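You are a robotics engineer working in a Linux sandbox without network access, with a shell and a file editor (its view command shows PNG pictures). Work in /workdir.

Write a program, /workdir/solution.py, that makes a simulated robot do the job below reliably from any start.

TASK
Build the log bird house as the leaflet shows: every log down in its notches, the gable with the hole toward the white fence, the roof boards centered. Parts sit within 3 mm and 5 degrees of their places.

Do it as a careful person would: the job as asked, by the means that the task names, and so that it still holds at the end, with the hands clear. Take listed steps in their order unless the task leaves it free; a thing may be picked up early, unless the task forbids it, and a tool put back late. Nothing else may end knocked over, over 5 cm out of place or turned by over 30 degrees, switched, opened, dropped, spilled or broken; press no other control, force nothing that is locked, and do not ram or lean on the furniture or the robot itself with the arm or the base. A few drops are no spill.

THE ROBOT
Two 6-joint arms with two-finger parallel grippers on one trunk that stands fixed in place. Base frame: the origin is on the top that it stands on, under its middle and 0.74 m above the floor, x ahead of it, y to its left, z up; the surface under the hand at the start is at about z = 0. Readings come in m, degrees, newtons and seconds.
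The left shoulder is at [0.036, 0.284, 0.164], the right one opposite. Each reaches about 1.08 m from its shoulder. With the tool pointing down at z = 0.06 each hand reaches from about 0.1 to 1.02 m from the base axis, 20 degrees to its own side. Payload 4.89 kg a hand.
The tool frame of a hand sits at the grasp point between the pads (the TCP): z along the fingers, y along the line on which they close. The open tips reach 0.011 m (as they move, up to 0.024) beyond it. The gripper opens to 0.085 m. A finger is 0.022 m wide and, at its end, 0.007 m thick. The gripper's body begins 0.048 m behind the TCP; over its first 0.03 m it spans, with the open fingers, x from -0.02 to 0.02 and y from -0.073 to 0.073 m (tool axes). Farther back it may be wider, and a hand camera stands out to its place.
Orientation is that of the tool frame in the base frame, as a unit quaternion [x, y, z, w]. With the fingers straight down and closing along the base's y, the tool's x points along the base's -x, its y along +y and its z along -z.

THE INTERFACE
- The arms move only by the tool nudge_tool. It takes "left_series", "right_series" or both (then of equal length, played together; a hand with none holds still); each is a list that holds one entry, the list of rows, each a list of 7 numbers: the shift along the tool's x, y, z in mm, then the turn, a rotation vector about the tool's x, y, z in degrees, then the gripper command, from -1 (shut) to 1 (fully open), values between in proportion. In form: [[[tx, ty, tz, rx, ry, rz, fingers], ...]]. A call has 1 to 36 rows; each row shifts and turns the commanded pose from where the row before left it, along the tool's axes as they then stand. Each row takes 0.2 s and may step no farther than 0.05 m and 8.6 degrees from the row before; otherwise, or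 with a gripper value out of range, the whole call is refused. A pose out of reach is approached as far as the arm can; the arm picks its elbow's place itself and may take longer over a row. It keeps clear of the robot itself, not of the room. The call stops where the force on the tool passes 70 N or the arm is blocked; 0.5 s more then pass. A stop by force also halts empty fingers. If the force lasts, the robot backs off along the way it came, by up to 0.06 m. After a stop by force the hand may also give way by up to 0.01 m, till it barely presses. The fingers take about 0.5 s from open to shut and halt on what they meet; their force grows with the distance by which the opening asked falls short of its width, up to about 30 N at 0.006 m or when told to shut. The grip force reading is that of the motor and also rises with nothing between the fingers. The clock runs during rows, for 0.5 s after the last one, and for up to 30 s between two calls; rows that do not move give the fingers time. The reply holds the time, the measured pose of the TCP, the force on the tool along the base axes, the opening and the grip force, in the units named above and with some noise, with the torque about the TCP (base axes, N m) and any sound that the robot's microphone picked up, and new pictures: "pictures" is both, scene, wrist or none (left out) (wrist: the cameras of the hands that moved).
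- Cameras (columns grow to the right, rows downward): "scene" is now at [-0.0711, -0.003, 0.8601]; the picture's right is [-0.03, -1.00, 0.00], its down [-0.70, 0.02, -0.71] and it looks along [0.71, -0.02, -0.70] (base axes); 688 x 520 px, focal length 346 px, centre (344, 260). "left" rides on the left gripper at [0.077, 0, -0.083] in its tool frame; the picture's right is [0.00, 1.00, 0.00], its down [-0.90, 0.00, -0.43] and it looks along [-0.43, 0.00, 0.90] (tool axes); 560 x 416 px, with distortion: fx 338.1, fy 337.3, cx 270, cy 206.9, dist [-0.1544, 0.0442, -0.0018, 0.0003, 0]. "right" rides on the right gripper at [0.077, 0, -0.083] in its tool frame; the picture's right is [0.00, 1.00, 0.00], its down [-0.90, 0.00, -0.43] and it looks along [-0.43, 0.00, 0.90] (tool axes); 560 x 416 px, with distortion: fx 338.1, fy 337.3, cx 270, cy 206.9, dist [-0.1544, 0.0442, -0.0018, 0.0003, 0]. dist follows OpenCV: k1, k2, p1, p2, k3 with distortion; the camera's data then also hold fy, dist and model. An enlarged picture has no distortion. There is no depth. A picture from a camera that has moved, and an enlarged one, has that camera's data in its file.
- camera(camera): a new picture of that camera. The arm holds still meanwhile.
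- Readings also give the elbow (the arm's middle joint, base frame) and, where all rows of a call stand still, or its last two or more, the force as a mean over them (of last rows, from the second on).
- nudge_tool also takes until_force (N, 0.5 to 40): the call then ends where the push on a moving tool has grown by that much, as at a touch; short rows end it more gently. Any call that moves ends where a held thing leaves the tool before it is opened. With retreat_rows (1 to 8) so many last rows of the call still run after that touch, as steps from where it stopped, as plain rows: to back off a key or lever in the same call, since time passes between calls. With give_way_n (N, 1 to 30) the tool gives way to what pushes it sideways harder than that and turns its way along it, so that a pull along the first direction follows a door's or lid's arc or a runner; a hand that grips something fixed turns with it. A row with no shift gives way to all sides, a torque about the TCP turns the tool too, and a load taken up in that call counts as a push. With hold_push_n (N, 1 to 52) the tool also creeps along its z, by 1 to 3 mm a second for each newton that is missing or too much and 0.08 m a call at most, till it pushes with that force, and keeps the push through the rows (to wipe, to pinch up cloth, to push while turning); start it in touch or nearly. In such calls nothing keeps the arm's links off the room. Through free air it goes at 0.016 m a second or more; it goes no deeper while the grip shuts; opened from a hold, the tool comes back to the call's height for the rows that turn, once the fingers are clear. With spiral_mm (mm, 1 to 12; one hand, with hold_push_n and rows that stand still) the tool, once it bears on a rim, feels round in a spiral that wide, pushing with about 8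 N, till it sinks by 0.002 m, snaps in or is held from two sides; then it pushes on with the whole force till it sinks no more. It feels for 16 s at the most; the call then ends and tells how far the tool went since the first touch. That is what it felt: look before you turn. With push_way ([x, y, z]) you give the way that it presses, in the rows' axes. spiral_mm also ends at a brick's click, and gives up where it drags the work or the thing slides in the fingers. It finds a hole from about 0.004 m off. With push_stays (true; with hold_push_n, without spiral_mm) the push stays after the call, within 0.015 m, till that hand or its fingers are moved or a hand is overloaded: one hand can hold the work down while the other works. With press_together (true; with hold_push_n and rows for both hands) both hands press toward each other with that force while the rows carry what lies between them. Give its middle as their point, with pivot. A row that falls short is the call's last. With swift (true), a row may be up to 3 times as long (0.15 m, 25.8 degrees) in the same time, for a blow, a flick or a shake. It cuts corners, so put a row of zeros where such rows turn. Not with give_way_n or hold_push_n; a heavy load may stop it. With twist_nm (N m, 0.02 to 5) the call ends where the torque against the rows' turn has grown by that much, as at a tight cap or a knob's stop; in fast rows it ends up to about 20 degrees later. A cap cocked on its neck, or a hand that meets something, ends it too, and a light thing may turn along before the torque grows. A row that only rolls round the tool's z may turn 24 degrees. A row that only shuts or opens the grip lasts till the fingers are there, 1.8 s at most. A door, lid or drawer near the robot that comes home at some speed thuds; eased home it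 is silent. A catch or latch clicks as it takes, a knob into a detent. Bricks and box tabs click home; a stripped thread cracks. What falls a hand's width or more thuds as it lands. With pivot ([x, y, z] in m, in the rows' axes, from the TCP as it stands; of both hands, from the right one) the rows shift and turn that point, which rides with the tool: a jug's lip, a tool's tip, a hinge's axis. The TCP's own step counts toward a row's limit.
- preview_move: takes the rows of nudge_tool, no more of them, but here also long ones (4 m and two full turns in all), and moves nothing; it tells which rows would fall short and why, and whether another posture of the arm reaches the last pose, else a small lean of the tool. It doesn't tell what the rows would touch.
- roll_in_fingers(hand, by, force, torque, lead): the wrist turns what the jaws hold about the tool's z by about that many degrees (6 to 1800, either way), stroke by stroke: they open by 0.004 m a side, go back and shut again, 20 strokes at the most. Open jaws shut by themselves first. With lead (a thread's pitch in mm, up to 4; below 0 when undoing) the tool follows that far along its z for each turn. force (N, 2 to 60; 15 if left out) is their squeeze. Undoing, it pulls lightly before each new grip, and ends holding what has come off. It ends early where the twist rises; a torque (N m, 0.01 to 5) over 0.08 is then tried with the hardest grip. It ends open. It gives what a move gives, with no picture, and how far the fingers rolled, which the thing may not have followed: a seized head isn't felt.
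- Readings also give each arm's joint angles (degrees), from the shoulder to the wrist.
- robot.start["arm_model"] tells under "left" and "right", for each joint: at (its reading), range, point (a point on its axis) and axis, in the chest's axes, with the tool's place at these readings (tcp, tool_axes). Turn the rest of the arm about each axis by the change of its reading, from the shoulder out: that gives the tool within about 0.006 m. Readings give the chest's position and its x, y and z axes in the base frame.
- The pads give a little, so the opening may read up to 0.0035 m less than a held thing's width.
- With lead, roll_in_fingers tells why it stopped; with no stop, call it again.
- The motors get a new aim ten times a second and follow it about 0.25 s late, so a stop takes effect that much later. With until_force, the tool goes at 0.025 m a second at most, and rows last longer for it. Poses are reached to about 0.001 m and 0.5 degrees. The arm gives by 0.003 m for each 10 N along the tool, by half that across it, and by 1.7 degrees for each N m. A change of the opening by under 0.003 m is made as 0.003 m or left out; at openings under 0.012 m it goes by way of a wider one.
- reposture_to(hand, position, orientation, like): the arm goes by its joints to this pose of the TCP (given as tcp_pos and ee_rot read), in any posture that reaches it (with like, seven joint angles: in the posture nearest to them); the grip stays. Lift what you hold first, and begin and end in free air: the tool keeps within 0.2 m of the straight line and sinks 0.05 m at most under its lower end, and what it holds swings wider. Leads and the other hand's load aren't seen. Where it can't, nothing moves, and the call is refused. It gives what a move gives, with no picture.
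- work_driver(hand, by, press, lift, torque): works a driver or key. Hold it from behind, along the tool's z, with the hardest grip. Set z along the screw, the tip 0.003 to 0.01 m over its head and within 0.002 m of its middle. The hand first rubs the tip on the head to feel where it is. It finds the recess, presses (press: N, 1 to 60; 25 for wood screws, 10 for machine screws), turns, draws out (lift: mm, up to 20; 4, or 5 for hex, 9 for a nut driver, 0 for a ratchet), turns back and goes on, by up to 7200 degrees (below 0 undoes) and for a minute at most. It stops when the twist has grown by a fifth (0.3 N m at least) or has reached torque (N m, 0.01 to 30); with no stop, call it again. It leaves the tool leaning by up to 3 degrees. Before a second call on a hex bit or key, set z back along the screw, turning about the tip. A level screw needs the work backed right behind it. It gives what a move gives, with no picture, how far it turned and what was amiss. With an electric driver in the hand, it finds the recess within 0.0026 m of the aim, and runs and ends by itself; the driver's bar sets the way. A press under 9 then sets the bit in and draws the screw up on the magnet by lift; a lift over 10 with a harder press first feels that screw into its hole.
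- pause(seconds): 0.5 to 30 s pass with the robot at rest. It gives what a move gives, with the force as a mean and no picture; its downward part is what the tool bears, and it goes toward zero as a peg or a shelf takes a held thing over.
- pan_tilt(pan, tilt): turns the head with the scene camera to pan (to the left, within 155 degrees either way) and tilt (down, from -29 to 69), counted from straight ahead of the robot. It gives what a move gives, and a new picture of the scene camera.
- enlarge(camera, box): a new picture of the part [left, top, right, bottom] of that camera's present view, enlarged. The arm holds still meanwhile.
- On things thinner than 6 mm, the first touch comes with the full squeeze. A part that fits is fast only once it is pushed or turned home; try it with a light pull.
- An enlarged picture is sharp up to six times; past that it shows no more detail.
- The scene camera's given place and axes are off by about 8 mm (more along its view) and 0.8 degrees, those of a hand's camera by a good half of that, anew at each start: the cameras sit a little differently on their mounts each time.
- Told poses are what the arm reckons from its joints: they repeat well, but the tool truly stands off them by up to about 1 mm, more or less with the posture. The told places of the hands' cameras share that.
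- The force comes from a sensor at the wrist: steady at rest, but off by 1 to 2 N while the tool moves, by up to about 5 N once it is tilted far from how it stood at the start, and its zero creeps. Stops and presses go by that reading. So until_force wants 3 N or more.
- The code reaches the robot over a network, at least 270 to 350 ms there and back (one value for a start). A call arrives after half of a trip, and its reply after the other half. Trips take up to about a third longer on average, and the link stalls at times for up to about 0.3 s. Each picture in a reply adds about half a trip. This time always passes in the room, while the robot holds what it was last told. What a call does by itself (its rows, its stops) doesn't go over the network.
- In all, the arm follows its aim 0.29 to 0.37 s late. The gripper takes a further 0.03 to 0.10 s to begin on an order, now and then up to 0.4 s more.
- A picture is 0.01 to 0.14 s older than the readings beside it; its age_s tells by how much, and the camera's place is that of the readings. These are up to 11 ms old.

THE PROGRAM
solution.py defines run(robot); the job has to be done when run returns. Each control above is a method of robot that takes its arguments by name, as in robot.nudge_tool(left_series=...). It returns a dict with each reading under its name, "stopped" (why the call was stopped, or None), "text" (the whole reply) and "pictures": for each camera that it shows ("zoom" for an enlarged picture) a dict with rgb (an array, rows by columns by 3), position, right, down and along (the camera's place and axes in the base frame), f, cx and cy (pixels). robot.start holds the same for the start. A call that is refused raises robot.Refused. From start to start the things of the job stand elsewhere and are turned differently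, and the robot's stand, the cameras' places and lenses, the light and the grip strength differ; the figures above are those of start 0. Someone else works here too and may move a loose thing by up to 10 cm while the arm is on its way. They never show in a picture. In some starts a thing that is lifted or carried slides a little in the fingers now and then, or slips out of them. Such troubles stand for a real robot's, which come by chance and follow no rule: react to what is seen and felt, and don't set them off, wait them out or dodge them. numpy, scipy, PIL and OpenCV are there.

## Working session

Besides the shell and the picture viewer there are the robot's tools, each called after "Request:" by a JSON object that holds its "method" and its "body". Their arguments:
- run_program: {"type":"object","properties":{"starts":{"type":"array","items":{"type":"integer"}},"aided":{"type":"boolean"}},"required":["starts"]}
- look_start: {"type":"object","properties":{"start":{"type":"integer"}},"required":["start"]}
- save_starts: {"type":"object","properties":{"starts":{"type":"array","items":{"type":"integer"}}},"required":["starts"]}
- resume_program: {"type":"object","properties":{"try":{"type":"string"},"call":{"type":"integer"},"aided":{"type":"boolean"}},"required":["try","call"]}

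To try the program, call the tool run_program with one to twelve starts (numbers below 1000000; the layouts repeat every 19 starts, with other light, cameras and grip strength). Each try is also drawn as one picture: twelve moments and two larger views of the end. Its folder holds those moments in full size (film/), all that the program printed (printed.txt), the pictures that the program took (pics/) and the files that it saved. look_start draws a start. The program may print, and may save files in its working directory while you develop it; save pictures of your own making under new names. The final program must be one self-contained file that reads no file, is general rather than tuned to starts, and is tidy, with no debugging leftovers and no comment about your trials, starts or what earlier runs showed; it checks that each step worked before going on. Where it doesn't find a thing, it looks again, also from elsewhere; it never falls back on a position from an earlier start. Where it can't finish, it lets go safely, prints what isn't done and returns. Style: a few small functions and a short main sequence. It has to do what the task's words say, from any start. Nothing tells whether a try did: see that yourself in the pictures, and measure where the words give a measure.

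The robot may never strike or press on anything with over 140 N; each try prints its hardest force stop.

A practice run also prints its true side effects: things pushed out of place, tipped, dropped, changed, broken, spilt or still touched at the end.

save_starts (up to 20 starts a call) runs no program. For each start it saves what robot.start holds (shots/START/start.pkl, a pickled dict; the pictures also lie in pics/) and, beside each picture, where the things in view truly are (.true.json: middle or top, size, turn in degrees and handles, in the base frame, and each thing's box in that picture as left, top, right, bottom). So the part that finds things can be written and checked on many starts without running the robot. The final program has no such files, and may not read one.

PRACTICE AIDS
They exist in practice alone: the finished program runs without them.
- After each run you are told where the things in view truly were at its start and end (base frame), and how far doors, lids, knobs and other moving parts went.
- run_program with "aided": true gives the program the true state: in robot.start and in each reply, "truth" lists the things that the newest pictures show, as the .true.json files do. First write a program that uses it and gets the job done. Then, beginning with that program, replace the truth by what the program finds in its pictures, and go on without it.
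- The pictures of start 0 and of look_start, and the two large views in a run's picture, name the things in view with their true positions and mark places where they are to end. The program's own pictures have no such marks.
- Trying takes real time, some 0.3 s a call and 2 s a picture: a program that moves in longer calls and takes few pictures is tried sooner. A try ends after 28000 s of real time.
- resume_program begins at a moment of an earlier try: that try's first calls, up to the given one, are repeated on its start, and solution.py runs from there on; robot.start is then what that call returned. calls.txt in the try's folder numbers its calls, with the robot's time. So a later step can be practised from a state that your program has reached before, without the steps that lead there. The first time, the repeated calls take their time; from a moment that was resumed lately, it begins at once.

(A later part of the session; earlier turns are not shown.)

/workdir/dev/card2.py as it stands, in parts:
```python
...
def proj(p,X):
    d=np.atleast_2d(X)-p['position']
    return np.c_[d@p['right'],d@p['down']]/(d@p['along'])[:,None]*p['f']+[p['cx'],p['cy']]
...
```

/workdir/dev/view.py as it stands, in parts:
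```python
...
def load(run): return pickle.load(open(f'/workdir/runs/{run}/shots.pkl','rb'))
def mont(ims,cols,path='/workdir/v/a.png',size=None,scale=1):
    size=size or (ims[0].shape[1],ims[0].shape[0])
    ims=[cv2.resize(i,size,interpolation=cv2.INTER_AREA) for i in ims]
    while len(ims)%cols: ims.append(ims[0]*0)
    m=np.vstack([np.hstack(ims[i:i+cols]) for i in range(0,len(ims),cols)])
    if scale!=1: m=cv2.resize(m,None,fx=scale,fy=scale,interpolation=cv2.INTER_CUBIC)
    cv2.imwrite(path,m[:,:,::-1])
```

```bash
cd /workdir
mkdir -p src; cat > src/a_geometry.py <<'E'
"""Builds the log bird house.

The hand cameras find the parts by fitting their shapes to the edges in the pictures. A box model of the
room keeps arms and hands clear and decides which hand takes a part and how. Lengths are in metres.
"""
import itertools

import cv2
import numpy as np
from scipy.optimize import least_squares
from scipy.spatial import ConvexHull
from scipy.spatial.transform import Rotation

MM = 0.001
DEG = np.pi / 180


class Trouble(Exception):
    """A step that didn't work."""


# ---------------------------------------------------------------- poses (4 x 4 matrices)

def shift(x=0.0, y=0.0, z=0.0):
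    pose = np.eye(4)
    pose[:3, 3] = x, y, z
    return pose


def twist(v):
    """The pose of a shift v[:3] and a rotation vector v[3:]."""
    pose = shift(*v[:3])
    pose[:3, :3] = cv2.Rodrigues(np.array(v[3:], float))[0]
    return pose


def untwist(pose):
    return np.r_[pose[:3, 3], Rotation.from_matrix(pose[:3, :3]).as_rotvec()]


def turn(axis, degrees):
    return twist(np.eye(6)[3 + 'xyz'.index(axis)] * degrees * DEG)


def inv(pose):
    return np.linalg.inv(pose)


def apply(pose, points):
    return points @ pose[:3, :3].T + pose[:3, 3]


def unit(v):
    return v / np.linalg.norm(v, axis=-1, keepdims=True)


def gap(a, b):
    """Distance and angle (degrees) between two poses."""
    v = untwist(inv(a) @ b)
    return np.linalg.norm(v[:3]), np.linalg.norm(v[3:]) / DEG


# ---------------------------------------------------------------- shapes

def block(x, y, z):
    """The corners of a box, from its ranges in mm."""
    return np.array(list(itertools.product(x, y, z))) * MM


def slab(outline, half=10):
    """The corners of an (x, z) outline in mm that is drawn out along y."""
    return np.array([(x, y, z) for x, z in outline for y in (-half, half)]) * MM


class Shape:
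    """A union of convex solids, with points along its edges."""

    def __init__(self, solids, step=2.5 * MM):
        self.solids = solids
        hulls = [ConvexHull(s) for s in solids]
        faces = [np.unique(h.equations.round(7), axis=0) for h in hulls]
        most = max(map(len, faces))
        self.faces = np.array([np.r_[f, f[[0] * (most - len(f))]] for f in faces], np.float32)
        self.corners = np.concatenate(solids)
        edges = np.array([row for hull in hulls for row in self.edge_points(hull, step)])
        points, first, second = edges[:, 0], edges[:, 2], edges[:, 3]
        across = unit(first - second) * 0.2 * MM - unit(first + second) * 0.02 * MM
        beyond = [points + unit(np.cross(np.cross(a, b), a)) * 0.2 * MM - a * 0.02 * MM for a, b in ((first, second), (second, first))]
        self.edges = edges[~(self.holds(beyond[0]) | self.holds(beyond[1]))]

    @staticmethod
    def edge_points(hull, step):
        """Rows of point, direction and the normals of the two faces that meet there."""
        for i, neighbours in enumerate(hull.neighbors):
            for j in neighbours[neighbours > i]:
                first, second = hull.equations[[i, j], :3]
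                if first @ second < 0.98:
                    a, b = hull.points[np.intersect1d(hull.simplices[i], hull.simplices[j])]
                    count = int(round(np.linalg.norm(b - a) / step))
                    for k in range(count):
                        yield a + (b - a) * (k + 0.5) / count, unit(b - a), first, second

    def heights(self, points):
        return np.tensordot(points.astype(np.float32), self.faces[..., :3], (-1, -1)) + self.faces[..., 3]

    def holds(self, points):
        return (self.heights(points).max(-1) < 0).any(-1)

    def hides(self, points, eye):
        """Which points lie behind the shape, seen from the eye."""
        near, far = self.heights(points), self.heights(eye)
        share = near / (near - far + 1e-12)
        enter = np.where(near > 0, np.where(far < 0, share, 2), 0).max(-1)
        leave = np.where(far > 0, np.where(near < 0, share, -1), 1).min(-1)
        return (enter < leave).any(-1)


def log_solids(length, notch, bottom=-11):
    """An eight-sided log with a notch above and below, near either end."""
    def piece(*rings):
        return np.array([(x, sy * y, max(sz * z, bottom)) for x, ring in rings for y, z in ring
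                         for sy in (-1, 1) for sz in (-1, 1)]) * MM

    full, eased, neck = [(10, 5.9), (5, 10.8)], [(10, 4.9), (5, 9.8)], [(10, 4.8), (9.2, 5.5)]
    inner, outer, end = notch - 10.6, notch + 10.6, length / 2
    solids = [piece((-inner, eased), (1 - inner, full), (inner - 1, full), (inner, eased))]
    for s in (-1, 1):
        solids.append(piece((s * inner, neck), (s * outer, neck)))
        solids.append(piece((s * outer, eased), (s * (outer + 1), full), (s * (end - 1), full), (s * end, eased)))
    return solids


def gable_solids():
    def roof(x):
        return x, EAVE[1] + (EAVE[0] - x) * np.tan(PITCH * DEG)

    half = [[(84, 0), (84, 18.9), (78.3, 18.9), EAVE, (EAVE[0], 0)],
            [(EAVE[0], 0), EAVE, roof(55.6), (55.6, 0)],
            [(55.6, 5.4), roof(55.6), roof(34.4), (34.4, 5.4)],
            [(34.4, 0), roof(34.4), roof(11.6), (10.6, 60.5), (10.6, 0)]]
    middle = [(-10.6, 0), (10.6, 0), (10.6, RIDGE_SEAT), (-10.6, RIDGE_SEAT)]
    return [slab(middle)] + [slab([(s * x, z) for x, z in outline]) for outline in half for s in (-1, 1)]


def floor_solids():
    """The floor with its sills and fence; the origin is under the middle of the house, x toward the fence."""
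    sills = [apply(shift(0, y * MM, PLATE * MM), s) for y in (-45, 45) for s in log_solids(180, 60, bottom=0)]
    posts = [block((FENCE - 2, FENCE + 2), (y - 2, y + 2), (PLATE, 39)) for y in range(-72, 73, 24)]
    rail = block((FENCE - 2.5, FENCE + 2.5), (-RAIL, RAIL), (39, 43))
    return [block((BACK, BACK + 235), (-90, 90), (0, PLATE)), rail] + sills + posts


def stand_solids():
    """A leaflet on its stand; the origin is under the middle of its lower edge, and it leans toward x."""
    card = apply(turn('y', LEAN), block((0, 3), (-210, 210), (0, CARD_H)))
    return [card + (0, 0, 3 * MM), block((0, STAND_D), (-210, 210), (0, 3))]


EAVE, PITCH, RIDGE_SEAT = (73.9, 12.9), 38.0, 55.5
PLATE, BACK, FENCE, RAIL = 20.0, -100.0, 128.0, 76.0
LEAN, CARD_H, STAND_D = 30.0, 297.0, 195.0
SHAPES = {
    'short log': Shape(log_solids(150, 45)),
    'long log': Shape(log_solids(180, 60)),
    'gable': Shape(gable_solids()),
    'board': Shape([block((-90, 90), (-19, 19), (-4.5, 4.5))]),
    'floor': Shape(floor_solids()),
    'stand': Shape(stand_solids(), step=8 * MM),
}
E
cat > src/b_vision.py <<'E'


# ---------------------------------------------------------------- pictures

class View:
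    """A picture with its camera; screens are the (shape, pose) of what stands before the lens."""

    def __init__(self, picture, mount=np.eye(4), screens=()):
        self.told = shift(*picture['position'])
        axes = np.column_stack([picture['right'], picture['down'], picture['along']])
        self.told[:3, :3] = Rotation.from_matrix(axes).as_matrix()
        self.pose = self.told @ mount
        self.focal = np.array([picture['f'], picture.get('fy', picture['f'])])
        self.centre = np.array([picture['cx'], picture['cy']])
        self.dist = picture.get('dist', np.zeros(5))
        self.rgb = cv2.GaussianBlur(picture['rgb'].astype(np.float32), (0, 0), 0.7)
        self.screens = list(screens)

    def project(self, points):
        local = apply(inv(self.pose), points)
        x, y = np.moveaxis(local[..., :2] / np.maximum(local[..., 2:], MM), -1, 0).clip(-1.5, 1.5)
        k1, k2, p1, p2 = self.dist[:4]
        r2 = x * x + y * y
        grow = 1 + k1 * r2 + k2 * r2 * r2
        bent = np.stack([x * grow + 2 * p1 * x * y + p2 * (r2 + 2 * x * x),
                         y * grow + p1 * (r2 + 2 * y * y) + 2 * p2 * x * y], -1)
        return bent * self.focal + self.centre + CENTRE_SHIFT

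    def colours(self, pixels):
        return cv2.remap(self.rgb, pixels.astype(np.float32), None, cv2.INTER_LINEAR, borderMode=cv2.BORDER_REPLICATE)

    def shows(self, points, others=()):
        """Which points lie in the picture and behind nothing."""
        pixels = self.project(points)
        seen = ((pixels > 3) & (pixels < np.array(self.rgb.shape[1::-1]) - 4)).all(-1)
        for shape, pose in self.screens + list(others):
            back = inv(pose)
            seen[seen] = ~shape.hides(apply(back, points[seen]), apply(back, self.pose[:3, 3]))
        return seen


CENTRE_SHIFT = 0.0


class Outline:
    """The outline that bodies (shape, pose within the frame) have in a view, and the contrast across it."""

    def __init__(self, view, bodies, frame, others, reach):
        self.view, self.reach = view, reach
        placed = [(shape, frame @ pose) for shape, pose in bodies]
        edges = np.concatenate([shape.edges @ pose[:3, :3].T + np.outer([1, 0, 0, 0], pose[:3, 3]) for shape, pose in placed])
        facing = np.einsum('nij,nj->ni', edges[:, 2:], unit(view.pose[:3, 3] - edges[:, 0]))
        edges = edges[(facing.min(1) < 0) & (facing.max(1) > 0)]
        outward = unit(edges[:, 2] + edges[:, 3])
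        seen = view.shows(edges[:, 0] + outward * 0.4 * MM, placed + list(others))
        points, along, outward = edges[seen, 0], edges[seen, 1], outward[seen]
        self.points = apply(inv(frame), points)
        self.pixels = view.project(points)
        normals = unit((view.project(points + along * MM) - self.pixels)[:, ::-1] * (1, -1) + 1e-9)
        self.normals = normals * np.sign(((view.project(points + outward * MM) - self.pixels) * normals).sum(1, keepdims=True))
        self.slopes = np.stack([self.offsets(frame @ twist(step)) for step in np.eye(6) * 1e-4], 1) / 1e-4
        self.contrast = self.measure() if len(points) else np.zeros((0, 4 * reach + 1))

    def offsets(self, frame):
        """How far the outline moves outward, in pixels, with the bodies at another frame."""
        return ((self.view.project(apply(frame, self.points)) - self.pixels) * self.normals).sum(1)

    def measure(self):
        steps = np.arange(-2 * self.reach - 1, 2 * self.reach + 2) / 2
        rgb = self.view.colours(self.pixels[:, None] + self.normals[:, None] * steps[:, None])
        change = rgb[:, 2:] - rgb[:, :-2]
        tones = change @ np.array([[0.25, 0.25, 0.25], [1, 0, -1], [-0.7, 1.4, -0.7]]).T
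        level = cv2.blur(rgb.mean(-1), (13, 1))[:, 1:-1]
        return np.linalg.norm(tones, axis=-1) / (level + 25)

    def nearest_edges(self, within):
        """For each point the offset to the clearest edge nearby, and how clear that is (0 to 1)."""
        c, rows = self.contrast, np.arange(len(self.contrast))
        steps = np.arange(1 - 2 * self.reach, 2 * self.reach) / 2
        peaks = c[:, 1:-1] * (c[:, 1:-1] >= c[:, :-2]) * (c[:, 1:-1] > c[:, 2:])
        best = (peaks * np.exp(-(steps / within) ** 2) * (abs(steps) <= 1.5 * within)).argmax(1)
        a, b, d = (c[rows, best + k] for k in range(3))
        offset = steps[best] + 0.25 * (a - d) / np.minimum(a - 2 * b + d, -1e-9)
        strength = peaks[rows, best] * (abs(steps[best]) <= 1.5 * within)
        return np.where(strength > 0, offset, 0), strength ** 2 / (strength ** 2 + FAINT ** 2)


FAINT = 0.05


def scan(outlines, spread):
    """The step, among a grid over the three widest freedoms, that gathers the most contrast."""
    slopes = np.concatenate([o.slopes for o in outlines])
    contrast = np.concatenate([o.contrast for o in outlines]).astype(np.float32)
    keep = slice(None, None, 1 + len(slopes) // 700)
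    slopes, contrast = slopes[keep], (contrast / (contrast + 3 * FAINT))[keep]
    travel = np.percentile(abs(slopes), 98, axis=0) * spread
    wide = np.argsort(-travel)[:3]
    halves = np.clip(np.ceil(travel[wide] / 1.5), 1, 9).astype(int)
    steps = np.zeros((np.prod(2 * halves + 1), 6))
    steps[:, wide] = list(itertools.product(*[np.linspace(-1, 1, 2 * h + 1) for h in halves])) * spread[wide]
    coarse = (travel[wide] / halves).max()
    contrast = cv2.dilate(contrast, np.ones((1, 2 * int(coarse / 1.5) + 1), np.uint8))
    columns = ((steps @ slopes.T) * 2 + contrast.shape[1] / 2).astype(np.int32).clip(0, contrast.shape[1] - 1)
    best = steps[contrast[np.arange(len(slopes)), columns].sum(1).argmax()]
    narrower = spread.copy()
    narrower[wide] *= np.minimum(1, 2 / halves)
    return best, narrower, coarse


class Fit:
    """The frame, within spread (mm and degrees along its own axes) of a guess, that lays bodies on the pictures' edges.

    match is the share of their outline that has an edge under it; doubt is how loosely each freedom is held.
    """

    def __init__(self, views, bodies, guess, spread, others=()):
        spread = np.array(spread) * np.repeat([MM, DEG], 3)
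        self.pose, self.match, self.doubt, self.outlines = guess, 0.0, spread, []
        left, coarse = spread, np.inf
        while coarse > 1.6:
            outlines = [Outline(v, bodies, self.pose, others, 60 if coarse > 4 else 16) for v in views]
            if sum(len(o.points) for o in outlines) < 20:
                return
            step, left, coarse = scan(outlines, left)
            self.pose = self.pose @ twist(step)
        for within in (2.5, 1.8, 1.2, 1.2):
            self.outlines = [Outline(v, bodies, self.pose, others, 5) for v in views]
            self.settle(within, untwist(inv(guess) @ self.pose), spread)

    def settle(self, within, moved, spread):
        slopes = np.concatenate([o.slopes for o in self.outlines])
        offsets, clear = np.concatenate([o.nearest_edges(within) for o in self.outlines], 1)
        step = np.zeros(6)
        for _ in range(4):
            weights = clear / (1 + ((offsets - slopes @ step) / (within / 2)) ** 2)
            normal = slopes.T @ (slopes * weights[:, None]) / 2 + np.diag(spread ** -2.0)
            step = np.linalg.solve(normal, slopes.T @ (weights * offsets) / 2 - moved / spread ** 2)
        self.pose = self.pose @ twist(step)
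        self.doubt = np.sqrt(np.diag(np.linalg.inv(normal)))
        self.hits = clear * (abs(offsets - slopes @ step) < 1)
        self.match = self.hits.sum() / max(len(offsets), 20)


def calibrate(views, frame):
    """How the camera truly sits on its mount, and the floor's frame, from views of the floor."""
    bodies = [(SHAPES['floor'], np.eye(4))]
    mount = np.eye(4)
    for spread in ((14, 14, 6, 1, 1, 3), (2, 2, 2, 0.3, 0.3, 0.5)):
        fits = [Fit([view], bodies, frame, spread) for view in views]
        seen = [(f.outlines[0], *f.outlines[0].nearest_edges(1.2)) for f in fits if f.match > 0.4]
        if len(seen) < 3:
            raise Trouble('the floor is not seen well enough to set the camera')

        def misses(x):
            for view in views:
                view.pose = view.told @ twist(x[:6])
            floor = frame @ twist([x[6], x[7], 0, 0, 0, x[8]])
            return np.concatenate([(o.offsets(floor) - offset) * clear for o, offset, clear in seen])

        x = least_squares(misses, np.r_[untwist(mount), 0, 0, 0], loss='soft_l1', x_scale=MM, diff_step=None).x
        res = misses(x)
        mount, frame = twist(x[:6]), frame @ twist([x[6], x[7], 0, 0, 0, x[8]])
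    return mount, frame
E
cat > dev/lib.py <<'E'
import sys,glob,pickle,time
import numpy as np, cv2
np.set_printoptions(precision=2,suppress=True,linewidth=170)
def source(upto='z'):
    return ''.join(open(f).read() for f in sorted(glob.glob('/workdir/src/*.py')) if f.split('/')[-1][0]<=upto)
def draw(view,outlines,scale=2,hits=None):
    im=cv2.resize(view.rgb.clip(0,255).astype(np.uint8),None,fx=scale,fy=scale,interpolation=cv2.INTER_CUBIC)
    for o in outlines:
        if o.view is not view: continue
        off,cl=o.nearest_edges(1.2)
        for p,f,c in zip(o.pixels,off,cl):
            col=(0,255,0) if abs(f)<1 and c>0.5 else (255,0,0)
            q=((p+0.5)*scale-0.5)
            cv2.circle(im,(int(q[0]*16),int(q[1]*16)),16,col,-1,cv2.LINE_AA,4)
    return im
def mm(v): return np.array(v)/np.repeat([0.001,np.pi/180],3)
E
cat > dev/t_cal.py <<'E'
import sys; sys.path.insert(0,'/workdir/dev')
from lib import *; from view import *
exec(source('b'))
S=load('006_start0')
frame=shift(0.824,0.031)@turn('z',3)@shift(-0.0175)
fing=Shape([block((-13,13),(s*41,s*75),(-90,12)) for s in(-1,1)])
def mk(s):
    T=shift(*s[3]);T[:3,:3]=s[4]
    return View(s[2],screens=[(fing,T)])
ims=[]
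for idx in (range(15,22),range(29,36)):
    views=[mk(S[i]) for i in idx]
    t=time.time(); mount,fr=calibrate(views,frame); print(time.time()-t,mm(untwist(mount)),mm(untwist(fr)))
    for v in views:
        f=Fit([v],[(SHAPES['floor'],np.eye(4))],fr,(2,2,2,.3,.3,.5))
        print(mm(untwist(inv(fr)@f.pose)),f.match,mm(f.doubt))
        ims.append(draw(v,f.outlines))
mont([ims[i] for i in(0,2,5,6)],2,scale=0.75)
E
python3 dev/t_cal.py
```

```text
0.9032707214355469 [ 3.39  1.04 -0.05 -0.03  0.1   0.37] [804.24  30.44   0.     0.     0.     2.44]
[-0.23  0.21  0.2   0.11 -0.1   0.01] 0.6775494633610978 [0.11 0.08 0.23 0.17 0.12 0.06]
[-0.09 -0.23  0.46  0.23  0.07 -0.01] 0.693961426144982 [0.11 0.09 0.23 0.15 0.15 0.06]
[ 0.08 -0.15  0.39  0.22  0.21  0.06] 0.7507261106249643 [0.11 0.1  0.2  0.16 0.17 0.07]
[ 0.    0.03  0.01 -0.24  0.21  0.05] 0.6953899819272563 [0.11 0.09 0.22 0.15 0.16 0.06]
[ 0.09 -0.1  -0.03 -0.06  0.27 -0.01] 0.6761960408731083 [0.1  0.1  0.19 0.17 0.17 0.07]
[ 0.38 -0.   -0.37 -0.08 -0.05 -0.07] 0.6406047028310876 [0.09 0.07 0.12 0.13 0.07 0.05]
[ 0.19  0.23  0.22  0.47  0.09 -0.02] 0.7044384369111358 [0.11 0.14 0.13 0.08 0.1  0.08]
0.8273711204528809 [-7.35 -2.09 -1.92 -0.53  0.27  0.3 ] [806.74  29.69   0.     0.     0.     2.81]
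[-0.42  0.07  0.47  0.24 -0.27  0.01] 0.6736179118033351 [0.11 0.08 0.22 0.17 0.13 0.06]
[-0.14 -0.32  0.7   0.45  0.23  0.07] 0.7203629223712497 [0.11 0.09 0.24 0.16 0.16 0.06]
[0.02 0.1  0.06 0.23 0.35 0.04] 0.7132197997713609 [0.11 0.1  0.2  0.16 0.18 0.07]
[-0.32  0.28  0.34 -0.19 -0.1   0.  ] 0.6665425265116759 [0.11 0.09 0.24 0.15 0.15 0.06]
[ 0.15  0.46  0.05 -0.3   0.19 -0.06] 0.6556222996185883 [0.11 0.1  0.2  0.17 0.17 0.07]
[ 0.49  0.01 -0.39  0.14 -0.31  0.1 ] 0.6380764534600636 [0.09 0.07 0.12 0.13 0.07 0.05]
[-0.1  -1.37 -0.56 -0.62 -0.08  0.09] 0.6453414838767035 [0.12 0.15 0.13 0.08 0.09 0.08]
```

View /workdir/v/a.png

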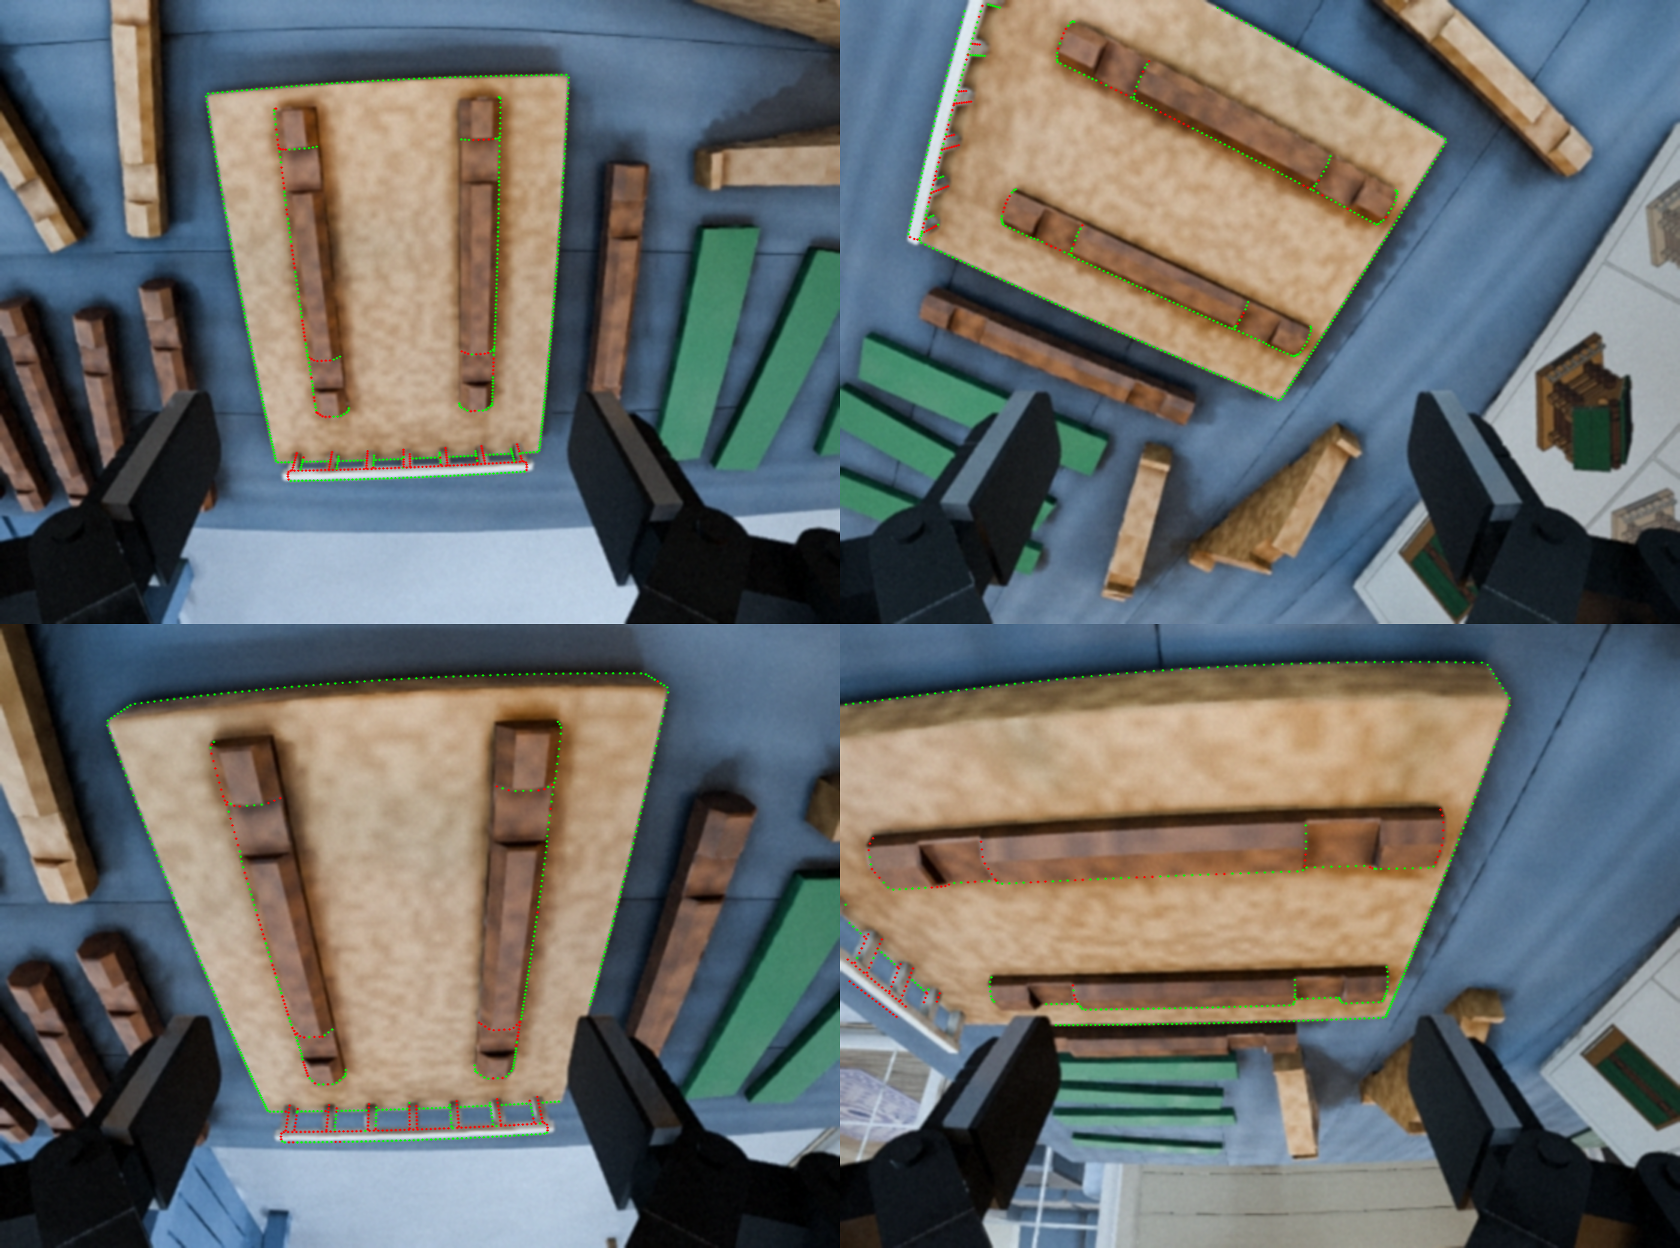

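```bash
cd /workdir; python3 - <<'E'
import re
s=open('src/a_geometry.py').read()
a=s.index("        points, first, second = edges[:, 0]"); b=s.index("    @staticmethod")
s=s[:a]+'''        for own, other in ((2, 3), (3, 2)):
            normal = edges[:, own]
            beyond = edges[:, 0] + unit(np.cross(np.cross(normal, edges[:, other]), normal)) * 0.2 * MM
            runs_on = self.holds(beyond - normal * 0.02 * MM) & ~self.holds(beyond + normal * 0.02 * MM)
            edges = edges[~runs_on]
        self.edges = edges

'''+s[b:]
s=s.replace("near, far = self.heights(points), self.heights(eye)","near, far = self.heights(points) + 0.05 * MM, self.heights(eye)")
open('src/a_geometry.py','w').write(s)
s=open('src/b_vision.py').read()
s=s.replace("view.shows(edges[:, 0] + outward * 0.4 * MM, placed","view.shows(edges[:, 0], placed")
open('src/b_vision.py','w').write(s)
E
cat > dev/t_dim.py <<'E'
import sys; sys.path.insert(0,'/workdir/dev')
from lib import *; from view import *
exec(source('b'))
S=load('006_start0')
frame=shift(0.824,0.031)@turn('z',3)@shift(-0.0175)
fing=Shape([block((-13,13),(s*41,s*75),(-90,12)) for s in(-1,1)])
def mk(s,m=np.eye(4)):
    T=shift(*s[3]);T[:3,:3]=s[4]
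    return View(s[2],m,screens=[(fing,T)])
I=np.eye(4)
sol=floor_solids()
groups={'plate':sol[:1],'rail':sol[1:2],'sillR':sol[2:7],'sillL':sol[7:12],'post0':sol[12:13],'post1':sol[13:14],'post3':sol[15:16],'post6':sol[18:19]}
groups={k:Shape(v,1.5*MM) for k,v in groups.items()}
mounts={}
for side,idx in (('right',range(15,22)),('left',range(29,36))):
    views=[mk(S[i]) for i in idx]
    mount,fr=calibrate(views,frame); print(mm(untwist(mount)),mm(untwist(fr))); mounts[side]=(mount,fr)
    for v in views:
        f=Fit([v],[(SHAPES['floor'],I)],fr,(2,2,2,.3,.3,.5))
        print('  ',mm(untwist(inv(fr)@f.pose)),round(f.match,2))
        v.pose=fr@inv(f.pose)@v.pose
    for k,g in groups.items():
        f=Fit(views,[(g,I)],fr,(3,3,3,.01,.01,.01),[(h,fr) for h in groups.values() if h is not g])
        off,cl=np.concatenate([o.nearest_edges(1.5) for o in f.outlines],1)
        P=np.concatenate([o.points for o in f.outlines])
        print(k,mm(untwist(inv(fr)@f.pose))[:3],round(f.match,2),'mean outward px',np.round(np.average(off,weights=cl),2))
        if k=='plate':
            for n,m in (('back',P[:,0]<-0.0999),('front',P[:,0]>0.1349),('L',P[:,1]>0.0899),('R',P[:,1]<-0.0899)):
                print('    ',n,[np.round(np.median(off[m&mz]),2) if (m&mz).sum()>5 else None for mz in (P[:,2]<1e-4,P[:,2]>0.0199)])
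pickle.dump(mounts,open('dev/mounts0.pkl','wb'))
ims=[]
# stands
for side,idx in (('right',(10,11)),('left',(24,25))):
    views=[mk(S[i],mounts[side][0]) for i in idx]
    for g in (shift(0.08,0.022),shift(0.565,0.055)@turn('z',188)):
        f=Fit(views,[(SHAPES['stand'],I)],g,(30,30,.1,.01,.01,5)); print(mm(untwist(f.pose)),f.match)
        f.outlines and ims.append(draw(views[1],f.outlines))
mont(ims,2,scale=0.7)
E
python3 dev/t_dim.py
```

```text
[3.66 1.17 0.09 0.01 0.03 0.45] [804.26  30.39   0.     0.     0.     2.34]
   [-0.23  0.2  -0.01  0.11 -0.12  0.01] 0.68
   [-0.12 -0.23  0.42  0.14  0.04 -0.01] 0.67
   [ 0.04 -0.07  0.15  0.25  0.21  0.05] 0.74
   [-0.02  0.06  0.01 -0.24  0.25  0.04] 0.7
   [ 0.06 -0.1  -0.14 -0.09  0.25  0.02] 0.7
   [ 0.43 -0.08 -0.36  0.15 -0.12 -0.02] 0.63
   [ 0.13  0.33  0.16  0.53  0.09 -0.08] 0.76
plate [ 0.06  0.02 -0.03] 0.94 mean outward px 0.0
     back [np.float64(0.01), np.float64(-0.01)]
     front [None, np.float64(-0.01)]
     L [None, np.float64(0.03)]
     R [np.float64(-0.14), np.float64(0.07)]
rail [ 0.68 -4.11 -1.71] 0.71 mean outward px 0.44
sillR [-0.05 -0.12  0.03] 0.64 mean outward px 0.11
sillL [-0.08  0.01  0.28] 0.72 mean outward px 0.15
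post0 [-0.49 -3.13  0.84] 0.51 mean outward px 0.42
post1 [-1.53 -1.06  1.62] 0.5 mean outward px 0.5
post3 [-1.86 -0.36  2.6 ] 0.47 mean outward px 0.44
post6 [-0.46  2.9   0.72] 0.56 mean outward px 0.28
[-7.12 -1.97 -1.81 -0.51  0.27  0.08] [806.76  29.81   0.     0.     0.     3.03]
   [-0.39  0.08  0.36  0.25 -0.29 -0.01] 0.66
   [-0.17 -0.29  0.63  0.42  0.18  0.04] 0.69
   [-0.09  0.09 -0.07  0.26  0.32  0.02] 0.71
   [-0.28  0.27  0.29 -0.19 -0.07 -0.01] 0.67
   [ 0.09  0.43 -0.06 -0.31  0.18 -0.03] 0.66
   [ 0.53 -0.02 -0.4   0.16 -0.39  0.05] 0.65
   [ 0.18 -1.3  -0.43 -0.62  0.06  0.03] 0.71
plate [ 0.03 -0.02 -0.01] 0.94 mean outward px 0.0
     back [np.float64(0.08), np.float64(-0.03)]
     front [None, np.float64(-0.06)]
     L [np.float64(-0.17), np.float64(0.1)]
     R [None, np.float64(0.04)]
rail [ 0.7  -4.13 -1.69] 0.68 mean outward px 0.46
sillR [-0.05  0.05  0.31] 0.61 mean outward px -0.02
sillL [ 0.08  0.08 -0.01] 0.63 mean outward px 0.15
post0 [-0.3  -3.02  0.33] 0.49 mean outward px 0.29
post1 [-1.98 -0.92  2.08] 0.47 mean outward px 0.15
post3 [-2.27  0.16  2.52] 0.5 mean outward px 0.13
post6 [-0.51  2.77  0.74] 0.56 mean outward px 0.22
[62.08 34.63  0.01  0.   -0.   -0.69] 0.713270790838074
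[ 563.34   56.66   -0.      0.      0.   -172.42] 0.5795407756322084
[63.85 27.43  0.   -0.   -0.   -0.31] 0.7398921892552583
[ 563.79   56.61   -0.      0.     -0.   -171.29] 0.762069071403676
```

View /workdir/v/a.png

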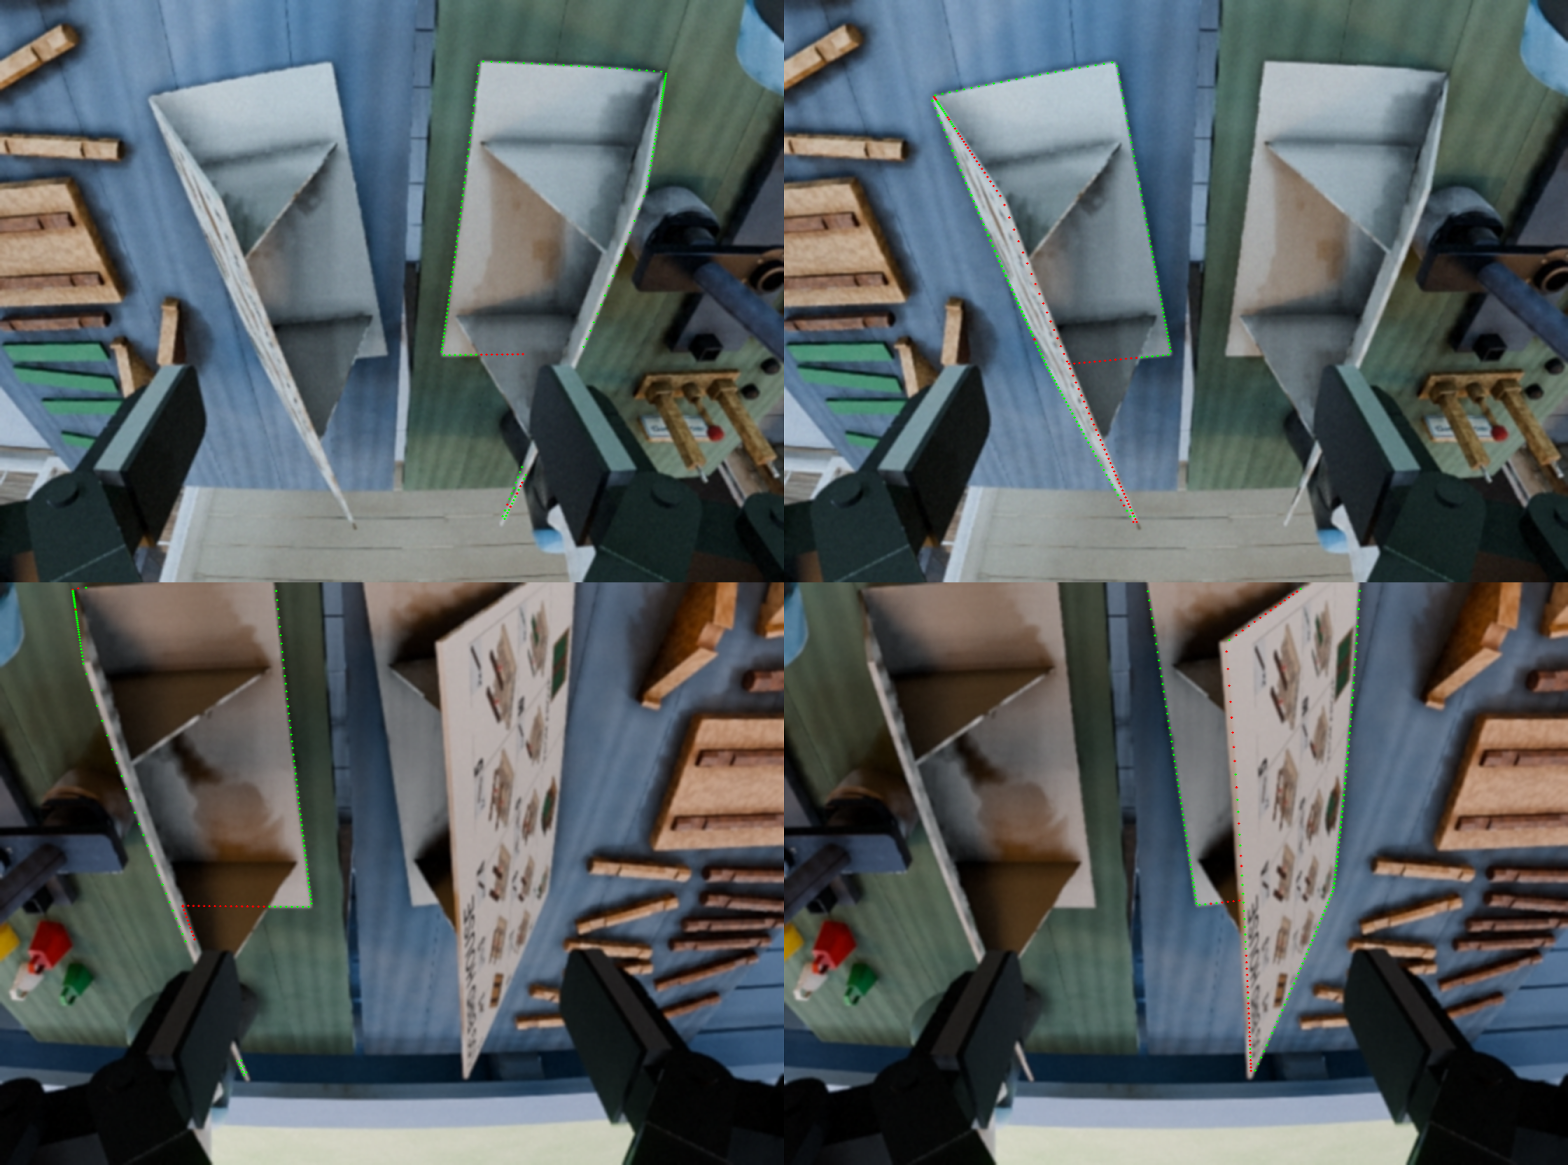

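```bash
cd /workdir; python3 - <<'E'
s=open('src/a_geometry.py').read()
s=s.replace("posts = [block((FENCE - 2, FENCE + 2), (y - 2, y + 2), (PLATE, 39)) for y in range(-72, 73, 24)]","posts = [block((FENCE - 2.5, FENCE + 2.5), (y - 2.5, y + 2.5), (PLATE, 38)) for y in range(-75, 76, 25)]")
s=s.replace("rail = block((FENCE - 2.5, FENCE + 2.5), (-RAIL, RAIL), (39, 43))","rail = block((FENCE - 3, FENCE + 3), (-RAIL, RAIL), (38, 43))")
s=s.replace("128.0, 76.0","128.0, 80.0")
open('src/a_geometry.py','w').write(s)
E
cat > dev/t_dim2.py <<'E'
import sys; sys.path.insert(0,'/workdir/dev')
from lib import *; from view import *
from scipy.optimize import minimize
exec(source('b'))
S=load('006_start0'); S4=load('004_start0'); S5=load('005_start0')
mounts=pickle.load(open('dev/mounts0.pkl','rb'))
def tool(s):
    T=shift(*s[3]);T[:3,:3]=s[4]; return T
def mk(s,side,w=85):
    return View(s[2],mounts[side][0],screens=[(Shape([block((-13,13),(q*(w/2-1),q*75),(-90,12 if w>80 else 25)) for q in(-1,1)]),tool(s))])
I=np.eye(4)
views=[mk(S[i],'right') for i in (10,11)]+[mk(S[i],'left') for i in (24,25)]+[mk(S4[i],'left') for i in (10,11)]
for name,g,vs in (('cow',shift(0.063,0.031)@turn('z',-0.4),views),('leaf',shift(0.5635,0.0566)@turn('z',188.2),views+[mk(S4[0],'right')])):
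    def mkshape(x):
        w,h,lean,t,d,wb=x
        card = apply(turn('y', lean), block((0, t), (-w/2, w/2), (0, h)))
        return Shape([card + (0, 0, 3 * MM), block((0, d), (-wb/2, wb/2), (0, 3))],8*MM)
    def cost(x):
        sh=mkshape(x[:6]); fr=g@shift(x[6]*MM,x[7]*MM)@turn('z',x[8]/4)
        os=[Outline(v,[(sh,I)],fr,[],8) for v in vs]
        c=np.concatenate([o.contrast for o in os]); c=c/(c+0.15)
        return -(c@np.exp(-(np.arange(-16,17)/3)**2)).mean()
    x0=np.array([420,297,30,4,195,420,0,0,0.])
    r=minimize(cost,x0,method='Powell',options=dict(xtol=0.05,ftol=1e-4,direc=np.diag([2,2,.5,1,2,2,1,1,1.])))
    print(name,r.x,r.fun,cost(x0))
ims=[]
mount,fr=mounts['left']
for i,kind,g,w in ((0,'long log',shift(.835,.163,.0108)@turn('z',4),47),(1,'long log',shift(.835,.163,.0108)@turn('z',4),47),(10,'board',shift(.885,.304,.0045)@turn('z',-6),55),(20,'gable',shift(.73,.285,0)@turn('z',102),51)):
    v=mk(S5[i],'left',w); t=time.time(); f=Fit([v],[(SHAPES[kind],I)],g,(8,8,1,.3,.3,5)); print(kind,mm(untwist(f.pose)),f.match,mm(f.doubt),time.time()-t); ims.append(draw(v,f.outlines))
for i,kind,g,w in ((2,'long log',shift(0,0,.015)@turn('y',180),20),(12,'board',shift(0,0,.02)@turn('y',180),38),(22,'gable',shift(0,0,.05)@turn('y',180),20)):
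    v=mk(S5[i],'left',w); f=Fit([v],[(SHAPES[kind],I)],tool(S5[i])@g,(10,1,5,1,5,1)); print(kind,mm(untwist(inv(tool(S5[i])@g)@f.pose)),f.match,mm(f.doubt)); ims.append(draw(v,f.outlines))
v=mk(S4[14],'left'); f=Fit([v],[(SHAPES['gable'],I)],shift(.73,.285,0)@turn('z',102),(8,8,1,.3,.3,5)); print(mm(untwist(f.pose)),f.match); ims.append(draw(v,f.outlines))
v=mk(S[34],'left'); f=Fit([v],[(SHAPES['floor'],I)],fr,(2,2,1,.3,.3,1)); print(mm(untwist(f.pose)),f.match); ims.append(draw(v,f.outlines))
mont(ims,3,scale=0.55)
E
python3 dev/t_dim2.py
```

```text
cow [412.95 306.76  29.98   3.98 195.25 413.13   0.03  -0.24  -0.75] -1.8096695463202308 -1.685421523332329
leaf [418.16 303.6   29.79   5.1  195.15 418.46  -0.08  -0.69   0.31] -2.112567830616518 -2.017807935376557
long log [835.13 162.53  10.49   0.01   0.11   4.3 ] 0.8715896641481814 [0.23 0.09 0.55 0.3  0.27 0.1 ] 0.03477334976196289
long log [834.13 162.15  10.28   0.    -0.08   4.39] 0.8477254081260067 [0.19 0.06 0.3  0.3  0.2  0.06] 0.027698278427124023
board [885.37 303.79   3.85   0.01   0.09  -6.25] 0.952021287994379 [0.22 0.1  0.51 0.3  0.27 0.1 ] 0.01828145980834961
gable [730.81 286.21   0.94   0.18  -0.26 101.89] 0.8999676446332207 [0.25 0.17 0.51 0.21 0.24 0.1 ] 0.026940584182739258
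long log [-1.03 -0.35 -5.21  0.01 -0.61  0.07] 0.8213601807946328 [0.17 0.11 0.34 0.94 0.27 0.07]
board [-0.47 -0.2  -1.89 -0.32 -0.56 -0.46] 0.8328257791593624 [0.23 0.07 0.25 0.91 0.22 0.06]
gable [-1.97  1.04 -4.07  0.38  1.28  0.18] 0.7321315823976366 [0.14 0.19 0.17 0.27 0.15 0.11]
[732.27 285.23  -0.99   0.07  -0.01 101.91] 0.807628966351242
[807.28  29.81  -0.47   0.18  -0.31   3.07] 0.7417165118030783
```

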